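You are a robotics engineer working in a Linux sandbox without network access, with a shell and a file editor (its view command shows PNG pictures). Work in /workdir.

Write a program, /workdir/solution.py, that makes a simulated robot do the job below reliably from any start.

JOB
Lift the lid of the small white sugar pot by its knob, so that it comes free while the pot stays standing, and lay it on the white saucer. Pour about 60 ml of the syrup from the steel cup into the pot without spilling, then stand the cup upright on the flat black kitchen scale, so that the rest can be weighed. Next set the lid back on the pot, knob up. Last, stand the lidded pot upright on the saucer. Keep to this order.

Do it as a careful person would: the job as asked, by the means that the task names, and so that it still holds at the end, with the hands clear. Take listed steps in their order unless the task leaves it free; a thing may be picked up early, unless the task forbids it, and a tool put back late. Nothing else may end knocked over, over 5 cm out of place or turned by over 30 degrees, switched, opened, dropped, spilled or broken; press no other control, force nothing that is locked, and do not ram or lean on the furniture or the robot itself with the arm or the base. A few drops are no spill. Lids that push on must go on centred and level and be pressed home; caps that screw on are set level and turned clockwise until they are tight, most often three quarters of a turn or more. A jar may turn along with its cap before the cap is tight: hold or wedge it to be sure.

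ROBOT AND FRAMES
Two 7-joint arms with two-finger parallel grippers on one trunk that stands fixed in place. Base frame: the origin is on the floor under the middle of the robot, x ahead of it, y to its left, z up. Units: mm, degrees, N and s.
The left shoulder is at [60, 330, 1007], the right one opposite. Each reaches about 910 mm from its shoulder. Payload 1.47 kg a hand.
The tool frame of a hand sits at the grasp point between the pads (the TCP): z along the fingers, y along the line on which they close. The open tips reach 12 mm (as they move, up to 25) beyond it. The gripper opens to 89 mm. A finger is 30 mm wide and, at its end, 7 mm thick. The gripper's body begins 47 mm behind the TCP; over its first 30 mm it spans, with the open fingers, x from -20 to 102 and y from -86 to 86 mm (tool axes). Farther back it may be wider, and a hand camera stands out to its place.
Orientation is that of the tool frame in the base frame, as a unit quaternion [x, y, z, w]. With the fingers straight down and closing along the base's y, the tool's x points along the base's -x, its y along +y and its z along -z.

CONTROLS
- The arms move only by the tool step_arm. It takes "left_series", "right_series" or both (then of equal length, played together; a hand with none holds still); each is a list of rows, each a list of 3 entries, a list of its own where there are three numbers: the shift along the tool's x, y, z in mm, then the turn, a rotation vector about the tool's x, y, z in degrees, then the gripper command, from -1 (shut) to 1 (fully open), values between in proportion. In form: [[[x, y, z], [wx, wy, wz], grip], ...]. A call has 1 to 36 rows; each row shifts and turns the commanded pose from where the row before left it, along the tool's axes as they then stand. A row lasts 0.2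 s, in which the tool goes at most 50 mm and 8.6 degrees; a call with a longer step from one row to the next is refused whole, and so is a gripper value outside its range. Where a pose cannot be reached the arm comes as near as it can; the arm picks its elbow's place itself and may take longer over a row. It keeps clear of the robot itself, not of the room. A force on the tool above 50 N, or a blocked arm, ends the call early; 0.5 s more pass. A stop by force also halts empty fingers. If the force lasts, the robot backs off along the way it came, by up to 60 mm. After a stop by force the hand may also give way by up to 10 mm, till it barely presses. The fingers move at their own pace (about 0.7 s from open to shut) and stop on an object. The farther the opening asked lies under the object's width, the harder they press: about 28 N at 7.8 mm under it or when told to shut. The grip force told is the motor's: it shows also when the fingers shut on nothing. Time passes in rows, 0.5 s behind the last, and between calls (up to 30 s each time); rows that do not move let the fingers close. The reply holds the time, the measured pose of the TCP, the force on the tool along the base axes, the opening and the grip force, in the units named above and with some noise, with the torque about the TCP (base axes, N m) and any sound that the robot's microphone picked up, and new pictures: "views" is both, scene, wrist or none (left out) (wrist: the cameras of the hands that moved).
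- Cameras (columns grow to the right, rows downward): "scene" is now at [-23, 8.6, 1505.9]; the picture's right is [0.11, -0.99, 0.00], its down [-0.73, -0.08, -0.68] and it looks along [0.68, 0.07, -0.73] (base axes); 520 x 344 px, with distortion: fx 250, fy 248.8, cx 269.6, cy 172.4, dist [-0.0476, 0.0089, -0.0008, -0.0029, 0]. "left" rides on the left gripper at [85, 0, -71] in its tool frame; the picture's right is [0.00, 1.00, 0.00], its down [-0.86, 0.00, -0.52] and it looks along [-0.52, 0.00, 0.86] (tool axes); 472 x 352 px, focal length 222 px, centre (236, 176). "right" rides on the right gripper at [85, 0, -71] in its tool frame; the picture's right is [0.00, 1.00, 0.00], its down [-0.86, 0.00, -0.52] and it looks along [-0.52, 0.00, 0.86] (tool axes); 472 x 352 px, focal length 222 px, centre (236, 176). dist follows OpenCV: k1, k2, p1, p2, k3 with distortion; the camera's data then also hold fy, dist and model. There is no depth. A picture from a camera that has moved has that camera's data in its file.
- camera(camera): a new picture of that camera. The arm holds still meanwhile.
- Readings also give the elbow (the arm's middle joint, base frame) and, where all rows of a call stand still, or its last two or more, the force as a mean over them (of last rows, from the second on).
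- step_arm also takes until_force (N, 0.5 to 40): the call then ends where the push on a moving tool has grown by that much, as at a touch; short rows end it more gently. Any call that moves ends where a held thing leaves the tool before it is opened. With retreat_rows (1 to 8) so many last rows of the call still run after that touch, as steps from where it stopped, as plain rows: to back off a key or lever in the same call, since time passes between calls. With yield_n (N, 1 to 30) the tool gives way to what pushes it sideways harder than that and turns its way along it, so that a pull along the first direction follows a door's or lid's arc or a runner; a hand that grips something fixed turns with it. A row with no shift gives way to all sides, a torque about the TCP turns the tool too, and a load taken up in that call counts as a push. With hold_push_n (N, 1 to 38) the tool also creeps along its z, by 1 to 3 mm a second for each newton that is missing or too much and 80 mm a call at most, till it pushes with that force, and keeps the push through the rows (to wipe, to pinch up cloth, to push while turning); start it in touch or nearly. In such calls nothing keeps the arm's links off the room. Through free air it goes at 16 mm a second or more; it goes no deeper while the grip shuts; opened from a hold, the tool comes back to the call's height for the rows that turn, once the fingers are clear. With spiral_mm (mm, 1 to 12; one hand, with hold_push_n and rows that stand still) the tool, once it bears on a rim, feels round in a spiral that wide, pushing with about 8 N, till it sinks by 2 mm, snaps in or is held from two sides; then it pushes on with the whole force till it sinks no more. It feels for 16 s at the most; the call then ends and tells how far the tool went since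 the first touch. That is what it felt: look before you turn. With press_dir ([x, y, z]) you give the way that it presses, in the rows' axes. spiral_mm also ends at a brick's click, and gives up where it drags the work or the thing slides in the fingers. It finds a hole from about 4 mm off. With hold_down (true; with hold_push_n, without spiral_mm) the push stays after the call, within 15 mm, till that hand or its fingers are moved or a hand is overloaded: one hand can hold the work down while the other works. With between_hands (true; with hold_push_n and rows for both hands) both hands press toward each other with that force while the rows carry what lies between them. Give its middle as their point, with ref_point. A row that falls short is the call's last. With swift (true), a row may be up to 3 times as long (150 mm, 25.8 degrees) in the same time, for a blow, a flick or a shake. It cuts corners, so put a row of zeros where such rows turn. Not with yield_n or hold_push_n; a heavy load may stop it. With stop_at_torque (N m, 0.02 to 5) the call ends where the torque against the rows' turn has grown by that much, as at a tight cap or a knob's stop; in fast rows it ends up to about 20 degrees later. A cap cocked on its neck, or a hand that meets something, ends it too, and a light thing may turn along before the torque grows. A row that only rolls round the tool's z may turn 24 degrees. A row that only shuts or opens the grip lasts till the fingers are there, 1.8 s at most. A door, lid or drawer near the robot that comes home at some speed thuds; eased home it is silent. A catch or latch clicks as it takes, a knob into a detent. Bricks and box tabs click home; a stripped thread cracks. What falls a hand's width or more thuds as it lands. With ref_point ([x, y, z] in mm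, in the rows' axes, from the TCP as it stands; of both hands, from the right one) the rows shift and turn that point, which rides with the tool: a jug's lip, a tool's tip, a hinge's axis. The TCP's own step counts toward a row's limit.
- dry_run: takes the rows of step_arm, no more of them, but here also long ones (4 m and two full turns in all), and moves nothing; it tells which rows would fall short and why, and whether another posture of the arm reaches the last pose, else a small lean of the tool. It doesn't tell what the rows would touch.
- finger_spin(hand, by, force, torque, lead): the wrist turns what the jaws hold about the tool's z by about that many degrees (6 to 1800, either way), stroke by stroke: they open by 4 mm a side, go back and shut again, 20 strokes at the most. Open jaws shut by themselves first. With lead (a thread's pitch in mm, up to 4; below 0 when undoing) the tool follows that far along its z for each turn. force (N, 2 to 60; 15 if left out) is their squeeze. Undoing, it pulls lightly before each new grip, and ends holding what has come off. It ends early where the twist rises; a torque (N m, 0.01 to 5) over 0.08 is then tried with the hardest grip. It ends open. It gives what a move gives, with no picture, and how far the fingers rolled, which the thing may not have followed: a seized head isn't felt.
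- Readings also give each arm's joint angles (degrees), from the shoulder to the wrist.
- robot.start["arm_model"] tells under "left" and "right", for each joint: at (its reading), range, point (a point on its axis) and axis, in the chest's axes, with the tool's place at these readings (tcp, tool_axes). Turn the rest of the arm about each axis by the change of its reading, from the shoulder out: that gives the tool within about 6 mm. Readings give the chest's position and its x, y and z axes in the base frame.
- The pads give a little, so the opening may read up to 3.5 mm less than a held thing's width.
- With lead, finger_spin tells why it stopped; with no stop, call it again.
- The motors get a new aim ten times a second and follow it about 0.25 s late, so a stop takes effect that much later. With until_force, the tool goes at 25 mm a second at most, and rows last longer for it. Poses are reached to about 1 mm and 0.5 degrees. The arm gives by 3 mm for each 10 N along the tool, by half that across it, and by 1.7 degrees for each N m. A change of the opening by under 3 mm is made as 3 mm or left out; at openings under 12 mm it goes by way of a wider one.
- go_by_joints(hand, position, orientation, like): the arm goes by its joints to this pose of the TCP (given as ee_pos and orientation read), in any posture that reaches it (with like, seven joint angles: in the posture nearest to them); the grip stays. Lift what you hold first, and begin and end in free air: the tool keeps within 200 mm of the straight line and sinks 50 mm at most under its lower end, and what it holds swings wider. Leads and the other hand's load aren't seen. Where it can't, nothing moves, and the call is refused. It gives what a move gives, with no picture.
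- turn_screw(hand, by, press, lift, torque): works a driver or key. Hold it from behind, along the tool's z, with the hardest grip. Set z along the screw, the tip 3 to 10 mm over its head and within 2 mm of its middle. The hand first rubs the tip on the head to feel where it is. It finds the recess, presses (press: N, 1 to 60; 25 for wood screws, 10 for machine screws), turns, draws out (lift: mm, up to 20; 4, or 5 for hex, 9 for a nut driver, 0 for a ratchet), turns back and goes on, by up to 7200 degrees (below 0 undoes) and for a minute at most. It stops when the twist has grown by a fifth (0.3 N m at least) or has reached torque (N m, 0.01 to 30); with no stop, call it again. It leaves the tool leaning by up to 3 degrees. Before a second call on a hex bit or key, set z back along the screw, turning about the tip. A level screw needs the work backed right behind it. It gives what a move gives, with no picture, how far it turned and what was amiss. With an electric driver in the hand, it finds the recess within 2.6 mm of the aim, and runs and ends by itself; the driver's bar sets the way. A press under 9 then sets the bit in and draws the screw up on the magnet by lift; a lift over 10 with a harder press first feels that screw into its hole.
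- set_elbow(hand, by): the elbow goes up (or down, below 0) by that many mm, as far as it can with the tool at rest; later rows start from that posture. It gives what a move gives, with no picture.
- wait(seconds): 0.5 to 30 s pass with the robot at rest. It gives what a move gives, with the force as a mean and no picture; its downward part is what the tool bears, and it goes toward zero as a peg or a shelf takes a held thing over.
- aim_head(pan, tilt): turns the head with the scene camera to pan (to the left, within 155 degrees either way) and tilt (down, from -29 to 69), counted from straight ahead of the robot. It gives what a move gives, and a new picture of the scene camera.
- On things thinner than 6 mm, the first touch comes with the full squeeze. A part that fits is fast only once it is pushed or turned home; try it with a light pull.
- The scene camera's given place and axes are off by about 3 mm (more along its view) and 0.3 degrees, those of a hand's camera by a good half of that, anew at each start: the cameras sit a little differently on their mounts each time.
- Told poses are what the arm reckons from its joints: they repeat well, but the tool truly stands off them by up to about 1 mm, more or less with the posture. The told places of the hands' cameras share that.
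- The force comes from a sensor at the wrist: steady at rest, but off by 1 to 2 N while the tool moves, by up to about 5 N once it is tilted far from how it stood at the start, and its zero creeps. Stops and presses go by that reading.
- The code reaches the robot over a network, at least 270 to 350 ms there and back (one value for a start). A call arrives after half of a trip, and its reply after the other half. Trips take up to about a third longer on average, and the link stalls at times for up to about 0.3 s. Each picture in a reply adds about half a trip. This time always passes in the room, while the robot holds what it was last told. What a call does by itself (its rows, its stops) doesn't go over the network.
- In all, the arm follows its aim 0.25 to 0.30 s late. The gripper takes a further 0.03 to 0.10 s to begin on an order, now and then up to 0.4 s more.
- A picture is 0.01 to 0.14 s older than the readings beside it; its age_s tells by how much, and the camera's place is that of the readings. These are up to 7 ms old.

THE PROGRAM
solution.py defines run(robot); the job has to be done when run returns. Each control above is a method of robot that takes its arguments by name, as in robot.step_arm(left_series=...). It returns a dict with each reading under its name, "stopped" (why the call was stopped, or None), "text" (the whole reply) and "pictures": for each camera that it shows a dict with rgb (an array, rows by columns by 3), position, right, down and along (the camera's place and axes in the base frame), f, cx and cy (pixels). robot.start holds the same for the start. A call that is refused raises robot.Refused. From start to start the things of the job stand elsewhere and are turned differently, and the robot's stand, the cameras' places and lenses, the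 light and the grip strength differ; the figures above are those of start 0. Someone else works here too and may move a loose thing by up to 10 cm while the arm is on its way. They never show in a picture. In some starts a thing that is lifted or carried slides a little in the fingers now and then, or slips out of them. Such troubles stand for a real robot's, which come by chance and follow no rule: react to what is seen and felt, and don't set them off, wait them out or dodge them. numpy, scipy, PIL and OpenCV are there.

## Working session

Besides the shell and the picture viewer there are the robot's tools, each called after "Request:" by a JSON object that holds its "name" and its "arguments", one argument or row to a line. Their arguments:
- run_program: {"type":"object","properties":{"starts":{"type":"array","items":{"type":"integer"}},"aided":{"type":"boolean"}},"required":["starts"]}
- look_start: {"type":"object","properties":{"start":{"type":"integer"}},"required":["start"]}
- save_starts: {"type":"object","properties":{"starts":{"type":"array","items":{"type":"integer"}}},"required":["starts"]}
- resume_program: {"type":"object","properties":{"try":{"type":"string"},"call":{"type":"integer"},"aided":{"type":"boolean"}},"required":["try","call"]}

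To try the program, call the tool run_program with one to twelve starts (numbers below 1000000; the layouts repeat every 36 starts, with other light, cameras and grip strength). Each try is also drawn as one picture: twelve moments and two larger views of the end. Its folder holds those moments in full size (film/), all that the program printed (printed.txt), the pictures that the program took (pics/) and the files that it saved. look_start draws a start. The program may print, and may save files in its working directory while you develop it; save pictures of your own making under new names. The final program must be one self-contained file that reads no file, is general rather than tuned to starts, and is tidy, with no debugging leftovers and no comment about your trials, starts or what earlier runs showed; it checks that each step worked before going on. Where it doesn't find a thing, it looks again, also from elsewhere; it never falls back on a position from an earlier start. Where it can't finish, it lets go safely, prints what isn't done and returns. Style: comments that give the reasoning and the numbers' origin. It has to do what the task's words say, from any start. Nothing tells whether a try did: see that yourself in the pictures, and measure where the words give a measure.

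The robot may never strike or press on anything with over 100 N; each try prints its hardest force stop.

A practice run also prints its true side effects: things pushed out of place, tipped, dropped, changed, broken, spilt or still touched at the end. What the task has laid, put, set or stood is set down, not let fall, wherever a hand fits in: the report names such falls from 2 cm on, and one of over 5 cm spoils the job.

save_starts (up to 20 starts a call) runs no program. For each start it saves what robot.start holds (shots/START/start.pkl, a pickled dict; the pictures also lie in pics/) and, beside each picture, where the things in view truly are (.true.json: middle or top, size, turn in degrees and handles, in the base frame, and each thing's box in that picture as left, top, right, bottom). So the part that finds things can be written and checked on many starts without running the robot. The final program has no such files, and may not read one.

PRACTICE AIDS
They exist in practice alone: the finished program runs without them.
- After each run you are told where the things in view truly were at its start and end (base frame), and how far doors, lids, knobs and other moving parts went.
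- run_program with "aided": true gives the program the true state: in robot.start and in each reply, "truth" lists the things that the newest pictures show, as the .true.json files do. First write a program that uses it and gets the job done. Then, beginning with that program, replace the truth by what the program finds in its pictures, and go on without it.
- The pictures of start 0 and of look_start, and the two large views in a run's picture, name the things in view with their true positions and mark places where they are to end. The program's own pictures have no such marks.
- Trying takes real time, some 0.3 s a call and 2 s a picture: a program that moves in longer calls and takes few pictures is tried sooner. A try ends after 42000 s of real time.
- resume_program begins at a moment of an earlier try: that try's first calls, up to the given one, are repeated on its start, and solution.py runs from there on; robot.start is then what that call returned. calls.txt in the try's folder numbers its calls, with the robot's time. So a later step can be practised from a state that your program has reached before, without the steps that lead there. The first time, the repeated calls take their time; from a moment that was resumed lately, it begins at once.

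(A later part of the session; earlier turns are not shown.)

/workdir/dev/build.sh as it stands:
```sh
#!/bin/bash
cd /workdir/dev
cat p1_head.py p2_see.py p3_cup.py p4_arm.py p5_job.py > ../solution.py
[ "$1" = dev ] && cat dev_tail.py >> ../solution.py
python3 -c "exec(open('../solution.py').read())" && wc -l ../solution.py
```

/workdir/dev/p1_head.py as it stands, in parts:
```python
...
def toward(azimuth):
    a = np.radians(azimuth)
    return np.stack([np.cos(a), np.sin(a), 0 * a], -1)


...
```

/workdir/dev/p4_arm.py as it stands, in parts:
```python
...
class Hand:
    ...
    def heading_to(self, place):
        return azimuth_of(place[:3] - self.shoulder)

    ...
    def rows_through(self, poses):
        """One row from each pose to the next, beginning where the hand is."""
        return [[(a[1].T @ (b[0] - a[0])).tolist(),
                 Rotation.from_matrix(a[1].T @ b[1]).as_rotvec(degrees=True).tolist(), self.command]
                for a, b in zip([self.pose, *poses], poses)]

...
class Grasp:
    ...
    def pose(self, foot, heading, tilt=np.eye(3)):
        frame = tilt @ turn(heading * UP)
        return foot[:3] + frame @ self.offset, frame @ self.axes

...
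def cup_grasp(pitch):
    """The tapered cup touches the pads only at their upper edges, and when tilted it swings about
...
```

View /tmp/a.png

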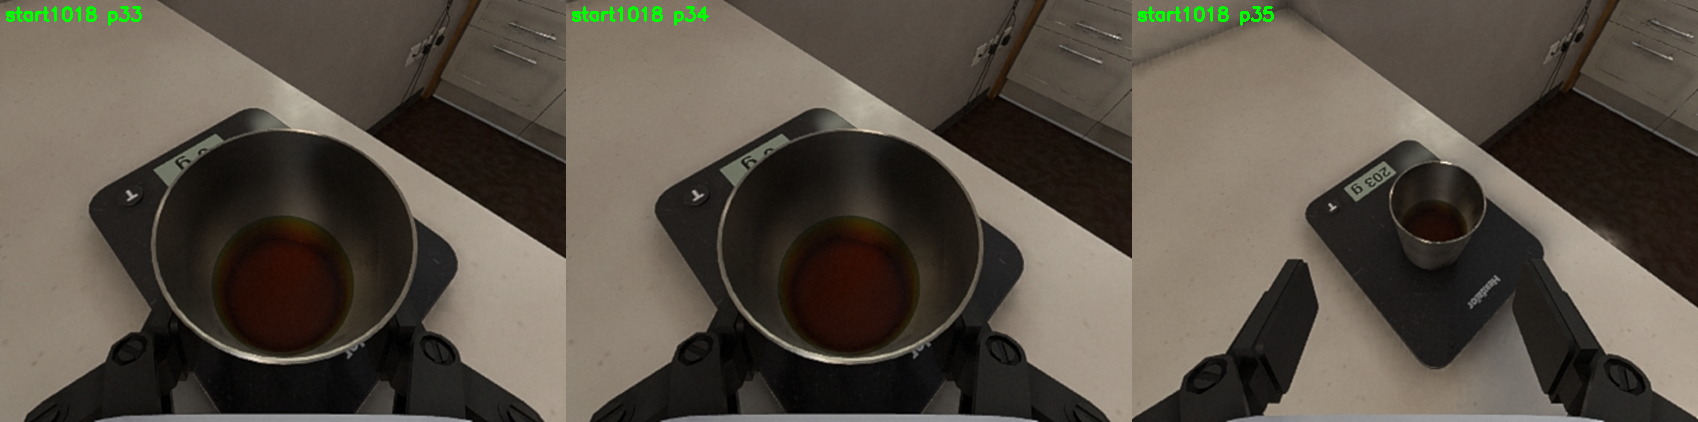

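Request:
{"name": "run_program", "arguments": {
  "starts": [123454,6036,82,83,84,85,86,87,88,89,90,91],
  "aided": true
}}

```text
start 123454: the program ran to its end; ended at 297 s after 144 calls; force stops 0; side effects: none; picture: runs/023_start123454/film.png
truly, at the start (base frame, mm): sugar bowl lid middle [760.0, 100.0, 976.0], turned 0.0 degrees; saucer middle [775.0, 418.0, 910.0], turned -158.0 degrees; steel grounds cup middle [711.0, -94.0, 943.0], turned 129.0 degrees; sugar bowl middle [760.0, 100.0, 932.0], turned 0.0 degrees; kitchen scale pan top [692.0, -270.0, 918.0], turned 90.0 degrees
truly, at the end (base frame, mm): sugar bowl lid middle [776.0, 417.0, 982.0], turned 24.0 degrees; saucer middle [775.0, 418.0, 910.0], turned -158.0 degrees; steel grounds cup middle [692.0, -270.0, 961.0], turned 133.0 degrees; sugar bowl middle [776.0, 417.0, 939.0], turned 25.0 degrees; kitchen scale pan top [692.0, -270.0, 918.0], turned 90.0 degrees
truly, parts that move: kitchen scale tare button slides from 0 (shut) to 2 (open) mm: -0 at the start, -0 to -0 on the way, -0 at the end; top near back drawers near drawer slides from 0 (shut) to 475 (open) mm: 0 at the start, 0 to 0 on the way, 0 at the end; second near back drawers near drawer slides from 0 (shut) to 475 (open) mm: 0 at the start, 0 to 0 on the way, 0 at the end
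Done, with about 61 ml poured.

start 6036: the program ran to its end; ended at 280 s after 136 calls; force stops 0; side effects: none; picture: runs/023_start6036/film.png
truly, at the start (base frame, mm): sugar bowl lid middle [609.0, 150.0, 976.0], turned 0.0 degrees; saucer middle [476.0, 398.0, 910.0], turned 170.0 degrees; steel grounds cup middle [577.0, 50.0, 943.0], turned 91.0 degrees; sugar bowl middle [609.0, 150.0, 932.0], turned 0.0 degrees; kitchen scale pan top [541.0, -220.0, 918.0], turned 90.0 degrees; kitchen scale middle [559.0, -220.0, 909.0], turned 90.0 degrees; kitchen scale tare button middle [645.0, -165.0, 919.0], slid to -0.0 (shut 0.0, open 2.0)
truly, at the end (base frame, mm): sugar bowl lid middle [477.0, 397.0, 982.0], turned 24.0 degrees; saucer middle [476.0, 398.0, 910.0], turned 170.0 degrees; steel grounds cup middle [539.0, -220.0, 961.0], turned 56.0 degrees; sugar bowl middle [478.0, 398.0, 939.0], turned 27.0 degrees; kitchen scale pan top [541.0, -220.0, 918.0], turned 90.0 degrees
truly, parts that move: kitchen scale tare button slides from 0 (shut) to 2 (open) mm: -0 at the start, -0 to -0 on the way, -0 at the end; top near back drawers near drawer slides from 0 (shut) to 475 (open) mm: 0 at the start, 0 to 0 on the way, 0 at the end; second near back drawers near drawer slides from 0 (shut) to 475 (open) mm: 0 at the start, 0 to 0 on the way, 0 at the end
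Done, with about 57 ml poured.

start 82: the program ran to its end; ended at 326 s after 153 calls; force stops 0; side effects: none; picture: runs/023_start82/film.png
truly, at the start (base frame, mm): sugar bowl lid middle [760.0, 100.0, 976.0], turned 0.0 degrees; saucer middle [775.0, 418.0, 910.0], turned -158.0 degrees; steel grounds cup middle [711.0, -94.0, 943.0], turned 129.0 degrees; sugar bowl middle [760.0, 100.0, 932.0], turned 0.0 degrees; kitchen scale pan top [692.0, -270.0, 918.0], turned 90.0 degrees
truly, at the end (base frame, mm): sugar bowl lid middle [776.0, 418.0, 982.0], turned 25.0 degrees; saucer middle [775.0, 418.0, 910.0], turned -158.0 degrees; steel grounds cup middle [692.0, -269.0, 961.0], turned 133.0 degrees; sugar bowl middle [776.0, 418.0, 939.0], turned 25.0 degrees; kitchen scale pan top [692.0, -270.0, 918.0], turned 90.0 degrees
truly, parts that move: kitchen scale tare button slides from 0 (shut) to 2 (open) mm: -0 at the start, -0 to -0 on the way, -0 at the end; top near back drawers near drawer slides from 0 (shut) to 475 (open) mm: 0 at the start, 0 to 0 on the way, 0 at the end; second near back drawers near drawer slides from 0 (shut) to 475 (open) mm: 0 at the start, 0 to 0 on the way, 0 at the end
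Done, with about 61 ml poured.

start 83: the program ran to its end; ended at 255 s after 132 calls; force stops 0; side effects: none; picture: runs/023_start83/film.png
truly, at the start (base frame, mm): sugar bowl lid middle [680.0, 25.0, 976.0], turned 0.0 degrees; saucer middle [553.0, 254.0, 910.0], turned -174.0 degrees; steel grounds cup middle [685.0, -102.0, 943.0], turned -40.0 degrees; sugar bowl middle [680.0, 25.0, 932.0], turned 0.0 degrees; kitchen scale pan top [612.0, -345.0, 918.0], turned 90.0 degrees; kitchen scale middle [630.0, -345.0, 909.0], turned 90.0 degrees
truly, at the end (base frame, mm): sugar bowl lid middle [554.0, 254.0, 982.0], turned 17.0 degrees; saucer middle [553.0, 254.0, 910.0], turned -174.0 degrees; steel grounds cup middle [613.0, -343.0, 961.0], turned -56.0 degrees; sugar bowl middle [553.0, 254.0, 939.0], turned 18.0 degrees; kitchen scale pan top [612.0, -345.0, 918.0], turned 90.0 degrees; kitchen scale middle [630.0, -345.0, 909.0], turned 90.0 degrees
truly, parts that move: kitchen scale tare button slides from 0 (shut) to 2 (open) mm: -0 at the start, -0 to -0 on the way, -0 at the end; top near back drawers near drawer slides from 0 (shut) to 475 (open) mm: 0 at the start, 0 to 0 on the way, 0 at the end; second near back drawers near drawer slides from 0 (shut) to 475 (open) mm: 0 at the start, 0 to 0 on the way, 0 at the end
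Done, with about 56 ml poured.

start 84: the program ran to its end; ended at 278 s after 138 calls; force stops 0; side effects: none; picture: runs/023_start84/film.png
truly, at the start (base frame, mm): sugar bowl lid middle [680.0, 34.0, 976.0], turned 0.0 degrees; saucer middle [790.0, 221.0, 910.0], turned -61.0 degrees; steel grounds cup middle [846.0, -97.0, 943.0], turned -1.0 degrees; sugar bowl middle [680.0, 34.0, 932.0], turned 0.0 degrees; kitchen scale pan top [612.0, -336.0, 918.0], turned 90.0 degrees
truly, at the end (base frame, mm): sugar bowl lid middle [790.0, 220.0, 982.0], turned 17.0 degrees; saucer middle [790.0, 221.0, 910.0], turned -61.0 degrees; steel grounds cup middle [612.0, -337.0, 961.0], turned -18.0 degrees; sugar bowl middle [789.0, 221.0, 939.0], turned 17.0 degrees; kitchen scale pan top [612.0, -336.0, 918.0], turned 90.0 degrees; kitchen scale middle [630.0, -336.0, 909.0], turned 90.0 degrees
truly, parts that move: kitchen scale tare button slides from 0 (shut) to 2 (open) mm: -0 at the start, -0 to -0 on the way, -0 at the end; top near back drawers near drawer slides from 0 (shut) to 475 (open) mm: 0 at the start, 0 to 0 on the way, 0 at the end; second near back drawers near drawer slides from 0 (shut) to 475 (open) mm: 0 at the start, 0 to 0 on the way, 0 at the end
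Done, with about 58 ml poured.

start 85: the program ran to its end; ended at 271 s after 132 calls; force stops 0; side effects: none; picture: runs/023_start85/film.png
truly, at the start (base frame, mm): sugar bowl lid middle [607.0, 100.0, 976.0], turned 0.0 degrees; saucer middle [609.0, 343.0, 910.0], turned 102.0 degrees; steel grounds cup middle [568.0, -100.0, 943.0], turned -82.0 degrees; sugar bowl middle [607.0, 100.0, 932.0], turned 0.0 degrees; kitchen scale pan top [539.0, -270.0, 918.0], turned 90.0 degrees; kitchen scale middle [557.0, -270.0, 909.0], turned 90.0 degrees; kitchen scale tare button middle [643.0, -215.0, 919.0], slid to -0.0 (shut 0.0, open 2.0)
truly, at the end (base frame, mm): sugar bowl lid middle [611.0, 343.0, 982.0], turned 24.0 degrees; saucer middle [609.0, 343.0, 910.0], turned 102.0 degrees; steel grounds cup middle [540.0, -271.0, 961.0], turned -77.0 degrees; sugar bowl middle [610.0, 343.0, 939.0], turned 24.0 degrees; kitchen scale pan top [539.0, -270.0, 918.0], turned 90.0 degrees; kitchen scale middle [557.0, -270.0, 909.0], turned 90.0 degrees
truly, parts that move: kitchen scale tare button slides from 0 (shut) to 2 (open) mm: -0 at the start, -0 to -0 on the way, -0 at the end; top near back drawers near drawer slides from 0 (shut) to 475 (open) mm: 0 at the start, 0 to 0 on the way, 0 at the end; second near back drawers near drawer slides from 0 (shut) to 475 (open) mm: 0 at the start, 0 to 0 on the way, 0 at the end
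Done, with about 57 ml poured.

start 86: the program ran to its end; ended at 259 s after 123 calls; force stops 0; side effects: none; picture: runs/023_start86/film.png
truly, at the start (base frame, mm): sugar bowl lid middle [680.0, 239.0, 976.0], turned 0.0 degrees; saucer middle [752.0, 460.0, 910.0], turned 174.0 degrees; steel grounds cup middle [521.0, 37.0, 943.0], turned -102.0 degrees; sugar bowl middle [680.0, 239.0, 932.0], turned 0.0 degrees; kitchen scale pan top [612.0, -131.0, 918.0], turned 90.0 degrees; kitchen scale middle [630.0, -131.0, 909.0], turned 90.0 degrees
truly, at the end (base frame, mm): sugar bowl lid middle [753.0, 460.0, 982.0], turned 19.0 degrees; saucer middle [752.0, 460.0, 910.0], turned 174.0 degrees; steel grounds cup middle [613.0, -131.0, 961.0], turned -110.0 degrees; sugar bowl middle [753.0, 459.0, 939.0], turned 19.0 degrees; kitchen scale pan top [612.0, -131.0, 918.0], turned 90.0 degrees
truly, parts that move: kitchen scale tare button slides from 0 (shut) to 2 (open) mm: -0 at the start, -0 to -0 on the way, -0 at the end; top near back drawers near drawer slides from 0 (shut) to 475 (open) mm: 0 at the start, 0 to 0 on the way, 0 at the end; second near back drawers near drawer slides from 0 (shut) to 475 (open) mm: 0 at the start, 0 to 0 on the way, 0 at the end
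Done, with about 57 ml poured.

start 87: the program ran to its end; ended at 267 s after 133 calls; force stops 0; side effects: none; picture: runs/023_start87/film.png
truly, at the start (base frame, mm): sugar bowl lid middle [559.0, 100.0, 976.0], turned 0.0 degrees; saucer middle [491.0, 356.0, 910.0], turned -127.0 degrees; steel grounds cup middle [735.0, -54.0, 943.0], turned 47.0 degrees; sugar bowl middle [559.0, 100.0, 932.0], turned 0.0 degrees; kitchen scale pan top [491.0, -270.0, 918.0], turned 90.0 degrees; kitchen scale middle [509.0, -270.0, 909.0], turned 90.0 degrees; kitchen scale tare button middle [595.0, -215.0, 919.0], slid to -0.0 (shut 0.0, open 2.0)
truly, at the end (base frame, mm): sugar bowl lid middle [489.0, 355.0, 982.0], turned 28.0 degrees; saucer middle [491.0, 356.0, 910.0], turned -127.0 degrees; steel grounds cup middle [489.0, -269.0, 961.0], turned 23.0 degrees; sugar bowl middle [489.0, 356.0, 939.0], turned 29.0 degrees; kitchen scale pan top [491.0, -270.0, 918.0], turned 90.0 degrees; kitchen scale middle [509.0, -270.0, 909.0], turned 90.0 degrees
truly, parts that move: kitchen scale tare button slides from 0 (shut) to 2 (open) mm: -0 at the start, -0 to -0 on the way, -0 at the end; top near back drawers near drawer slides from 0 (shut) to 475 (open) mm: 0 at the start, 0 to 0 on the way, 0 at the end; second near back drawers near drawer slides from 0 (shut) to 475 (open) mm: 0 at the start, 0 to 0 on the way, 0 at the end
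Done, with about 58 ml poured.

start 88: the program ran to its end; ended at 241 s after 122 calls; force stops 0; side effects: none; picture: runs/023_start88/film.png
truly, at the start (base frame, mm): sugar bowl lid middle [730.0, 198.0, 976.0], turned 0.0 degrees; saucer middle [565.0, 292.0, 910.0], turned -54.0 degrees; steel grounds cup middle [526.0, -3.0, 943.0], turned -145.0 degrees; sugar bowl middle [730.0, 198.0, 932.0], turned 0.0 degrees; kitchen scale pan top [662.0, -172.0, 918.0], turned 90.0 degrees
truly, at the end (base frame, mm): sugar bowl lid middle [566.0, 292.0, 982.0], turned 7.0 degrees; saucer middle [565.0, 292.0, 910.0], turned -54.0 degrees; steel grounds cup middle [662.0, -172.0, 961.0], turned -148.0 degrees; sugar bowl middle [567.0, 293.0, 939.0], turned 7.0 degrees; kitchen scale pan top [662.0, -172.0, 918.0], turned 90.0 degrees
truly, parts that move: kitchen scale tare button slides from 0 (shut) to 2 (open) mm: -0 at the start, -0 to -0 on the way, -0 at the end; top near back drawers near drawer slides from 0 (shut) to 475 (open) mm: 0 at the start, 0 to 0 on the way, 0 at the end; second near back drawers near drawer slides from 0 (shut) to 475 (open) mm: 0 at the start, 0 to 0 on the way, 0 at the end
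Done, with about 59 ml poured.

start 89: the program ran to its end; ended at 354 s after 174 calls; force stops 0; side effects: none; picture: runs/023_start89/film.png
truly, at the start (base frame, mm): sugar bowl lid middle [599.0, 50.0, 976.0], turned 0.0 degrees; saucer middle [615.0, 325.0, 910.0], turned 7.0 degrees; steel grounds cup middle [511.0, -151.0, 943.0], turned 30.0 degrees; sugar bowl middle [599.0, 50.0, 932.0], turned 0.0 degrees; kitchen scale pan top [531.0, -320.0, 918.0], turned 90.0 degrees
truly, at the end (base frame, mm): sugar bowl lid middle [615.0, 324.0, 982.0], turned 19.0 degrees; saucer middle [615.0, 325.0, 910.0], turned 7.0 degrees; steel grounds cup middle [532.0, -320.0, 961.0], turned 22.0 degrees; sugar bowl middle [616.0, 324.0, 939.0], turned 27.0 degrees; kitchen scale pan top [531.0, -320.0, 918.0], turned 90.0 degrees; kitchen scale middle [549.0, -320.0, 909.0], turned 90.0 degrees
truly, parts that move: kitchen scale tare button slides from 0 (shut) to 2 (open) mm: -0 at the start, -0 to -0 on the way, -0 at the end; top near back drawers near drawer slides from 0 (shut) to 475 (open) mm: 0 at the start, 0 to 0 on the way, 0 at the end; second near back drawers near drawer slides from 0 (shut) to 475 (open) mm: 0 at the start, 0 to 0 on the way, 0 at the end
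234s c112 p36 TROUBLE the lid slipped out of the fingers
246s c119 p37 MOVED lid [616.0, 325.0, 924.0] [610.0, 308.0, 927.0] tilt 6
Done, with about 61 ml poured.

start 90: the program ran to its end; ended at 232 s after 120 calls; force stops 0; side effects: none; picture: runs/023_start90/film.png
truly, at the start (base frame, mm): sugar bowl lid middle [680.0, 262.0, 976.0], turned 0.0 degrees; saucer middle [670.0, 430.0, 910.0], turned -165.0 degrees; steel grounds cup middle [655.0, 58.0, 943.0], turned -141.0 degrees; sugar bowl middle [680.0, 262.0, 932.0], turned 0.0 degrees; kitchen scale pan top [612.0, -108.0, 918.0], turned 90.0 degrees; kitchen scale middle [630.0, -108.0, 909.0], turned 90.0 degrees; kitchen scale tare button middle [716.0, -53.0, 919.0], slid to -0.0 (shut 0.0, open 2.0)
truly, at the end (base frame, mm): sugar bowl lid middle [672.0, 430.0, 982.0], turned 16.0 degrees; saucer middle [670.0, 430.0, 910.0], turned -165.0 degrees; steel grounds cup middle [610.0, -108.0, 961.0], turned -125.0 degrees; sugar bowl middle [673.0, 430.0, 939.0], turned 16.0 degrees; kitchen scale pan top [612.0, -108.0, 918.0], turned 90.0 degrees
truly, parts that move: kitchen scale tare button slides from 0 (shut) to 2 (open) mm: -0 at the start, -0 to -0 on the way, -0 at the end; top near back drawers near drawer slides from 0 (shut) to 475 (open) mm: 0 at the start, 0 to 0 on the way, 0 at the end; second near back drawers near drawer slides from 0 (shut) to 475 (open) mm: 0 at the start, 0 to 0 on the way, 0 at the end
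Done, with about 57 ml poured.

start 91: the program ran to its end; ended at 333 s after 154 calls; force stops 0; side effects: none; picture: runs/023_start91/film.png
truly, at the start (base frame, mm): sugar bowl lid middle [730.0, 165.0, 976.0], turned 0.0 degrees; saucer middle [521.0, 343.0, 910.0], turned -99.0 degrees; steel grounds cup middle [908.0, -128.0, 943.0], turned -48.0 degrees; sugar bowl middle [730.0, 165.0, 932.0], turned 0.0 degrees; kitchen scale pan top [662.0, -205.0, 918.0], turned 90.0 degrees; kitchen scale middle [680.0, -205.0, 909.0], turned 90.0 degrees
truly, at the end (base frame, mm): sugar bowl lid middle [523.0, 343.0, 982.0], turned 16.0 degrees; saucer middle [521.0, 343.0, 910.0], turned -99.0 degrees; steel grounds cup middle [662.0, -205.0, 961.0], turned -40.0 degrees; sugar bowl middle [523.0, 343.0, 939.0], turned 16.0 degrees; kitchen scale pan top [662.0, -205.0, 918.0], turned 90.0 degrees
truly, parts that move: kitchen scale tare button slides from 0 (shut) to 2 (open) mm: -0 at the start, -0 to -0 on the way, -0 at the end; top near back drawers near drawer slides from 0 (shut) to 475 (open) mm: 0 at the start, 0 to 0 on the way, 0 at the end; second near back drawers near drawer slides from 0 (shut) to 475 (open) mm: 0 at the start, 0 to 0 on the way, 0 at the end
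162s c72 p24 TROUBLE the right arm fell short
170s c74 p24 TROUBLE the right arm fell short
Done, with about 59 ml poured.
```

```bash
cd /workdir; cut -c1-190 runs/023_start91/dev.log | sed -n '/take right cup/,/take left lid/p'; awk -F'[c ]' '$2>=40 && $2<=84' runs/023_start91/q.log; echo; grep -c None runs/023_start123454/dev.log; grep -v spot runs/023_start6036/dev.log | cut -c1-150 | sed -n 8,20p
```

```text
99s c44 p14 take right cup w 69.3 gf 21.5 pitch 64 spare 46 q [14.0, 57.7, -1.2, 66.3, -1.3, -7.8, 2.2] mount [-1.8  1.   1.6]
104s c46 p14 LOW ELBOW right [353.0, -336.0, 1059.9]
104s c47 p15 spot pot off 1.9 [729.7 164.2 900.    0. ] sc 0.66 seen 0.74 T[730, 165, 900]t0 err 0.9
108s c49 p16 read_cup shift [ 0.2  1.3 -1.4] tilt [-0.3 -1.4] depth 36.1 V 150.9 sc 0.97 0.93 foot [790.   92.1 909.1] T[790, 90, 910]t0
114s c51 p17 still_in_place True rim 0.6 sc 0.94 tilt 41.2 pot 0.97 lip z 1020 q6 16.5 T[762, 120, 948]t42
119s c53 p18 still_in_place True rim 0.3 sc 0.91 tilt 50.5 pot 0.96 lip z 1005 q6 17.6 T[763, 120, 942]t52
121s c55 p19 still_in_place True rim 0.5 sc 0.88 tilt 53.1 pot 0.96 lip z 1004 q6 18.0 T[762, 120, 944]t54
124s c57 p20 still_in_place True rim 0.6 sc 0.84 tilt 55.1 pot 0.94 lip z 1002 q6 18.0 T[762, 121, 944]t56
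126s c59 p21 still_in_place True rim 0.4 sc 0.87 tilt 58.1 pot 0.93 lip z 1000 q6 18.7 T[762, 121, 946]t59
142s c64 p21 tip True way [ 61.4 126.4] radial 36 to 60.1
145s c66 p22 read_cup shift [ 0.5  0.2 -0.3] tilt [-0.5  0.2] depth 53.6 V 91.9 sc 0.98 0.93 foot [787.4  87.1 907.8] T[787, 86, 908]t2
156s c69 p23 spot scale off 2.0 [ 677.9 -205.4  900.     0.3] sc 0.82 seen 0.33 T[680, -205, 900]t0 err 2.1
159s c71 p24 read_cup shift [0.2 0.4 0. ] tilt [0.3 0.3] depth 53.1 V 93.5 sc 0.99 0.92 foot [ 627.7 -214.9  931.6] T[628, -215, 932]t1
162s c72 p24 TROUBLE the right arm fell short
Trouble: the right arm fell short
170s c74 p24 TROUBLE the right arm fell short
Trouble: the right arm fell short
171s c75 p24 grip w 69.3 z 951.6
174s c76 p24 rise (np.float64(-25.643238615019413), 1.5) True z 942.7 w 69.3
192s c83 p25 spot cup off 1.2 [621.3  -1.8 900.    0. ] sc 0.93 seen 1.00 T[621, -1, 900]t0 err 0.9
204s c87 p26 spot scale off 2.6 [ 680.5 -205.   900.     0.4] sc 0.98 seen 1.00 T[680, -205, 900]t0 err 0.5
209s c90 p27 spot cup off 2.0 [622.    0.1 900.    0. ] sc 0.97 seen 1.00 T[621, -1, 900]t0 err 1.4
212s c92 p28 spot cup off 0.2 [622.1  -0.2 900.    0. ] sc 0.96 seen 1.00 T[621, -1, 900]t0 err 1.4
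217s c94 p29 spot cup off 0.1 [622.2  -0.1 900.    0. ] sc 0.97 seen 0.56 T[621, -1, 900]t0 err 1.5
219s c95 p29 grip w 69.3 z 949.4
221s c96 p29 take left cup w 69.3 gf 22.0 pitch 45 spare 231 q [15.9, 14.7, 11.3, 121.9, -27.4, -1.4, 22.8] mount [-1.6 -0.8  3.2]
225s c98 p30 spot scale off 0.6 [ 680.3 -204.5  900.     0.3] sc 0.97 seen 0.77 T[680, -205, 900]t0 err 0.6
228s c100 p31 read_cup shift [ 0.3  0.4 -0.3] tilt [0.6 0.2] depth 53.8 V 91.5 sc 1.00 0.89 foot [ 635.8 -181.7  931.7] T[635, -182, 932]t1
236s c102 p31 lower cup over -0.4 dxy [ 0.9 -0.1] F [0.2, -1.4, 0.7] w 69.3
243s c107 p32 spot scale off 0.5 [ 680.6 -204.9  900.     0.4] sc 0.98 seen 1.00 T[680, -205, 900]t0 err 0.6
243s c107 p32 spot cup off 0.7 [ 662.6 -205.2  918.     0. ] sc 0.90 seen 1.00 T[662, -205, 918]t0 err 0.6
247s c110 p33 spot pot off 1.6 [730.8 165.4 900.    0. ] sc 0.91 seen 1.00 T[730, 165, 900]t0 err 0.9
251s c113 p34 spot lid off 0.3 [522.6 343.8 906.2   0. ] sc 0.78 seen 1.00 T[522, 344, 906]t0 err 0.7
254s c115 p35 spot lid off 0.3 [522.6 344.  906.2   0. ] sc 0.89 seen 1.00 T[522, 344, 906]t0 err 0.6
258s c117 p36 spot lid off 0.4 [522.8 344.4 906.3   0. ] sc 0.81 seen 1.00 T[522, 344, 906]t0 err 0.9
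261s c118 p36 grip w 19.1 z 954.4
263s c119 p36 take left lid w 19.1 gf 21.4 pitch 25 spare 325 q [-9.7, -16.4, 7.9, 143.7, 5.3, 27.7, -4.3] mount [-1.6 -0.8  3.2]
c41 r [894, -131, 942] q [14, 58, -1, 66, -1, -9, 2] w 88.7 F [-0.6, 0.2, 0.7]
c43 r [894, -130, 943] q [14, 59, -1, 66, -1, -9, 2] w 69.3 F [-0.7, -0.3, 0.7]
c44 r [894, -130, 951] q [14, 58, -1, 66, -1, -8, 2] w 69.3 F [-0.5, 0.1, -2.3]
c46 r [783, 78, 953] q [-11, 76, 68, 67, -32, 16, -40] w 69.3 F [-0.8, 0.5, -2.3]
c50 r [752, 110, 1018] q [8, 48, 35, 71, -52, 16, -20] w 69.3 F [-0.7, 0.1, -2.4]
c52 r [754, 110, 1013] q [13, 47, 27, 70, -58, 18, -17] w 69.3 F [-0.5, 0.3, -2.3]
c54 r [753, 111, 1015] q [15, 46, 25, 70, -61, 18, -14] w 69.3 F [-0.8, 0.3, -2.3]
c56 r [753, 111, 1014] q [16, 46, 24, 70, -62, 18, -14] w 69.3 F [-0.5, 0.1, -2.0]
c58 r [752, 112, 1016] q [18, 46, 22, 70, -64, 19, -14] w 69.3 F [-0.6, 0.4, -2.0]
c60 r [752, 112, 1016] q [18, 45, 21, 70, -65, 20, -14] w 69.3 F [-0.5, 0.2, -1.5]
c62 r [754, 110, 1020] q [7, 49, 36, 70, -49, 17, -21] w 69.3 F [-1.0, 0.6, -1.4]
c64 r [780, 74, 952] q [-11, 73, 66, 69, -29, 16, -40] w 69.3 F [-1.0, 0.9, -1.7]
c67 r [780, 74, 953] q [10, 54, 27, 66, 54, 22, -89] w 69.3 F [-1.0, 0.7, -1.5] set_elbow
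c68 r [613, -218, 976] q [15, 1, -3, 125, 175, 9, -176] w 69.3 F [-0.4, 0.2, -1.3]
c72 r [614, -218, 976] q [15, 1, -3, 125, 174, 10, -174] w 69.3 F [-0.4, 0.3, -1.1]
c73 r [608, -9, 955] q [32, 15, -1, 111, 176, 9, -176] w 69.3 F [-0.6, 0.5, -1.3]
c74 r [608, -9, 952] q [32, 16, -1, 111, 176, 9, -176] w 69.3 F [-0.5, 0.3, -1.3]
c75 r [608, -9, 952] q [32, 16, -1, 111, 176, 9, -176] w 69.3 F [-0.7, 0.2, -1.3]
c76 r [608, -9, 943] q [48, 17, -17, 112, 169, 12, -164] w 69.3 F [-1.0, 0.4, 0.9]
c77 r [608, -9, 943] q [48, 17, -17, 112, 169, 12, -164] w 88.7 F [-0.8, 0.3, 0.6]
c78 r [589, -21, 954] q [57, 13, -26, 117, 167, 12, -163] w 88.7 F [-0.5, 0.6, 0.6]
c79 r [517, -65, 997] q [137, 36, -106, 139, 133, 24, -106] w 88.7 F [-0.5, 0.4, 0.7]
c80 r [460, -331, 1250] q [129, 52, -154, 124, 44, 65, -32] w 88.7 F [0.0, 0.0, 0.8]
c81 r [460, -330, 1250] q [0, -43, 0, 127, 0, 51, 0] w 88.7 F [-0.1, 0.3, 0.8] go_by_joints
c82 r [577, -26, 1114] q [13, 5, 18, 96, -2, 54, 2] w 88.7 F [-0.4, -0.1, 0.1]
c84 r [422, -500, 1250] q [-13, -43, -7, 126, -11, 52, 8] w 88.7 F [0.4, 0.0, 0.5]

2
90s c44 p14 take left cup w 68.3 gf 26.8 pitch 45 spare 287 q [-21.0, 5.9, 47.4, 127.9, -73.2, 12.4, 78.4] mount [ 2.3 -0.9 -1.8]
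96s c49 p16 read_cup shift [2.2 1.  0.1] tilt [3.2 0.1] depth 36.2 V 150.5 sc 1.00 0.90 foot [577.4  62.2 911.7] T[579, 60, 910]t3
102s c51 p17 still_in_place True rim 0.6 sc 1.00 tilt 40.8 pot 0.96 lip z 1017 q6 10.7 T[592, 99, 944]t41
107s c53 p18 still_in_place True rim 1.1 sc 1.00 tilt 50.9 pot 0.83 lip z 1005 q6 17.0 T[592, 99, 941]t51
109s c55 p19 still_in_place True rim 0.5 sc 1.00 tilt 53.0 pot 0.82 lip z 1004 q6 19.0 T[591, 98, 942]t53
111s c57 p20 still_in_place True rim 0.7 sc 1.00 tilt 55.2 pot 0.80 lip z 1002 q6 21.4 T[592, 100, 942]t55
113s c59 p21 still_in_place True rim 0.2 sc 0.99 tilt 58.1 pot 0.74 lip z 1000 q6 23.2 T[592, 99, 943]t58
129s c64 p21 tip True way [ 7. 72.] radial -18 to 60.2
132s c66 p22 read_cup shift [-0.3  0.   0.2] tilt [-0.3  0.5] depth 53.1 V 93.5 sc 1.00 0.94 foot [580.2  60.5 908.1] T[579, 59, 908]t0
139s c68 p23 still_in_place True rim 0.5 sc 1.00 tilt 52.5 pot 0.86 lip z 1004 q6 19.4 T[592, 98, 941]t52
156s c73 p23 tip True way [ 7. 72.] radial -18 to 60.8
159s c75 p24 read_cup shift [0.4 0.1 0. ] tilt [ 0.1 -0.2] depth 53.8 V 91.5 sc 1.00 0.91 foot [580.2  61.5 908.1] T[579, 59, 908]t0
170s c80 p26 read_cup shift [-1.3  0.8 -0.9] tilt [0.2 0. ] depth 53.2 V 93.1 sc 1.00 0.90 foot [ 517.1 -191.8  930.7] T[516, -193, 932]t0
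```

```bash
cd /workdir/dev; sed -n 64,70p ../runs/023_start91/calls.txt | cut -c1-150; cat p1_head.py p2_see.py p3_cup.py p4_arm.py > ../solution.py; cat >> ../solution.py <<'E'
def run(robot):
    robot.start = dict(robot.start)
    robot.start.setdefault("arm_model", {"right": {"point": [[60,-330,0]]}})
    h = Hand(robot, "right"); h.command = -1.0
    print(h.joints)
    g = cup_grasp(64); goal = np.array([662,-205,931.0])
    for off in (0, 10, -10, 20, -20, 30, -30, 45, -45):
        hd = h.heading_to(goal) + off
        r = robot.dry_run(right_series=h.rows_through([g.pose(goal - 35*toward(hd), hd), g.pose(goal, hd)]))
        print(off, r["text"][:160])
E
```

```text
64 142.4 s step_arm
65 144.8 s wait
66 145.2 s camera
67 149.1 s set_elbow
68 155.7 s step_arm
69 156.1 s camera
70 158.8 s wait
```

Request:
{"name": "resume_program", "arguments": {
  "try": "023_start91",
  "call": 67
}}

```text
start 91: the program ran to its end; ended at 153 s after 9 calls; force stops 0; side effects: grounds cup is still touched; picture: runs/024_start91/film.png
truly, at the start (base frame, mm): sugar bowl lid middle [730.0, 165.0, 976.0], turned 0.0 degrees; saucer middle [521.0, 343.0, 910.0], turned -99.0 degrees; steel grounds cup middle [908.0, -128.0, 943.0], turned -48.0 degrees; sugar bowl middle [730.0, 165.0, 932.0], turned 0.0 degrees; kitchen scale pan top [662.0, -205.0, 918.0], turned 90.0 degrees; kitchen scale middle [680.0, -205.0, 909.0], turned 90.0 degrees
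truly, at the end (base frame, mm): sugar bowl lid middle [522.0, 344.0, 924.0], turned 16.0 degrees; saucer middle [521.0, 343.0, 910.0], turned -99.0 degrees; steel grounds cup middle [787.0, 87.0, 952.0], turned 1.0 degrees; sugar bowl middle [730.0, 165.0, 932.0], turned 0.0 degrees; kitchen scale pan top [662.0, -205.0, 918.0], turned 90.0 degrees; top near back drawers near drawer middle [742.0, -148.0, 778.0], slid to 0.0 (shut 0.0, open 475.0); kitchen scale middle [680.0, -205.0, 909.0], turned 90.0 degrees; paper cup middle [1000.0, 365.0, 956.0], turned 0.0 degrees; second near back drawers near drawer middle [742.0, -148.0, 635.0], slid to 0.0 (shut 0.0, open 475.0)
truly, parts that move: kitchen scale tare button slides from 0 (shut) to 2 (open) mm: -0 at the start, -0 to -0 on the way, -0 at the end; top near back drawers near drawer slides from 0 (shut) to 475 (open) mm: 0 at the start, 0 to 0 on the way, 0 at the end; second near back drawers near drawer slides from 0 (shut) to 475 (open) mm: 0 at the start, 0 to 0 on the way, 0 at the end
[9.8, 53.7, 26.9, 66.1, 53.7, 22.0, -89.1]
0 every row is in reach
10 every row is in reach
-10 every row is in reach
20 every row is in reach
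-20 every row is in reach
30 every row is in reach
-30 every row is in reach
45 every row is in reach
-45 every row is in reach
```

```bash
cd /workdir/dev; ./build.sh; grep -n -i "truth\|open(\|pickle\|start [0-9]\|trial\|debug" ../solution.py; awk 'length>100' ../solution.py; python3 -m pyflakes ../solution.py 2>&1 | head; md5sum ../solution.py
```

```text
1508 ../solution.py
425:def looks_open(view, pot, slack=0):
846:            if (name, twin) != ("lid", "pot") or looks_open(view, self.poses["pot"]):
1265:        if not looks_open(self.look_at(hand, "pot"), self.things.poses["pot"]):
1288:        if self.things.spot(view, "pot") is None or looks_open(view, self.things.poses["pot"]):
1397:                and looks_open(view, self.things.poses["pot"], 4))
python3.13: No module named pyflakes
e26ab616267ab4224f4d0143351764de  ../solution.py
```

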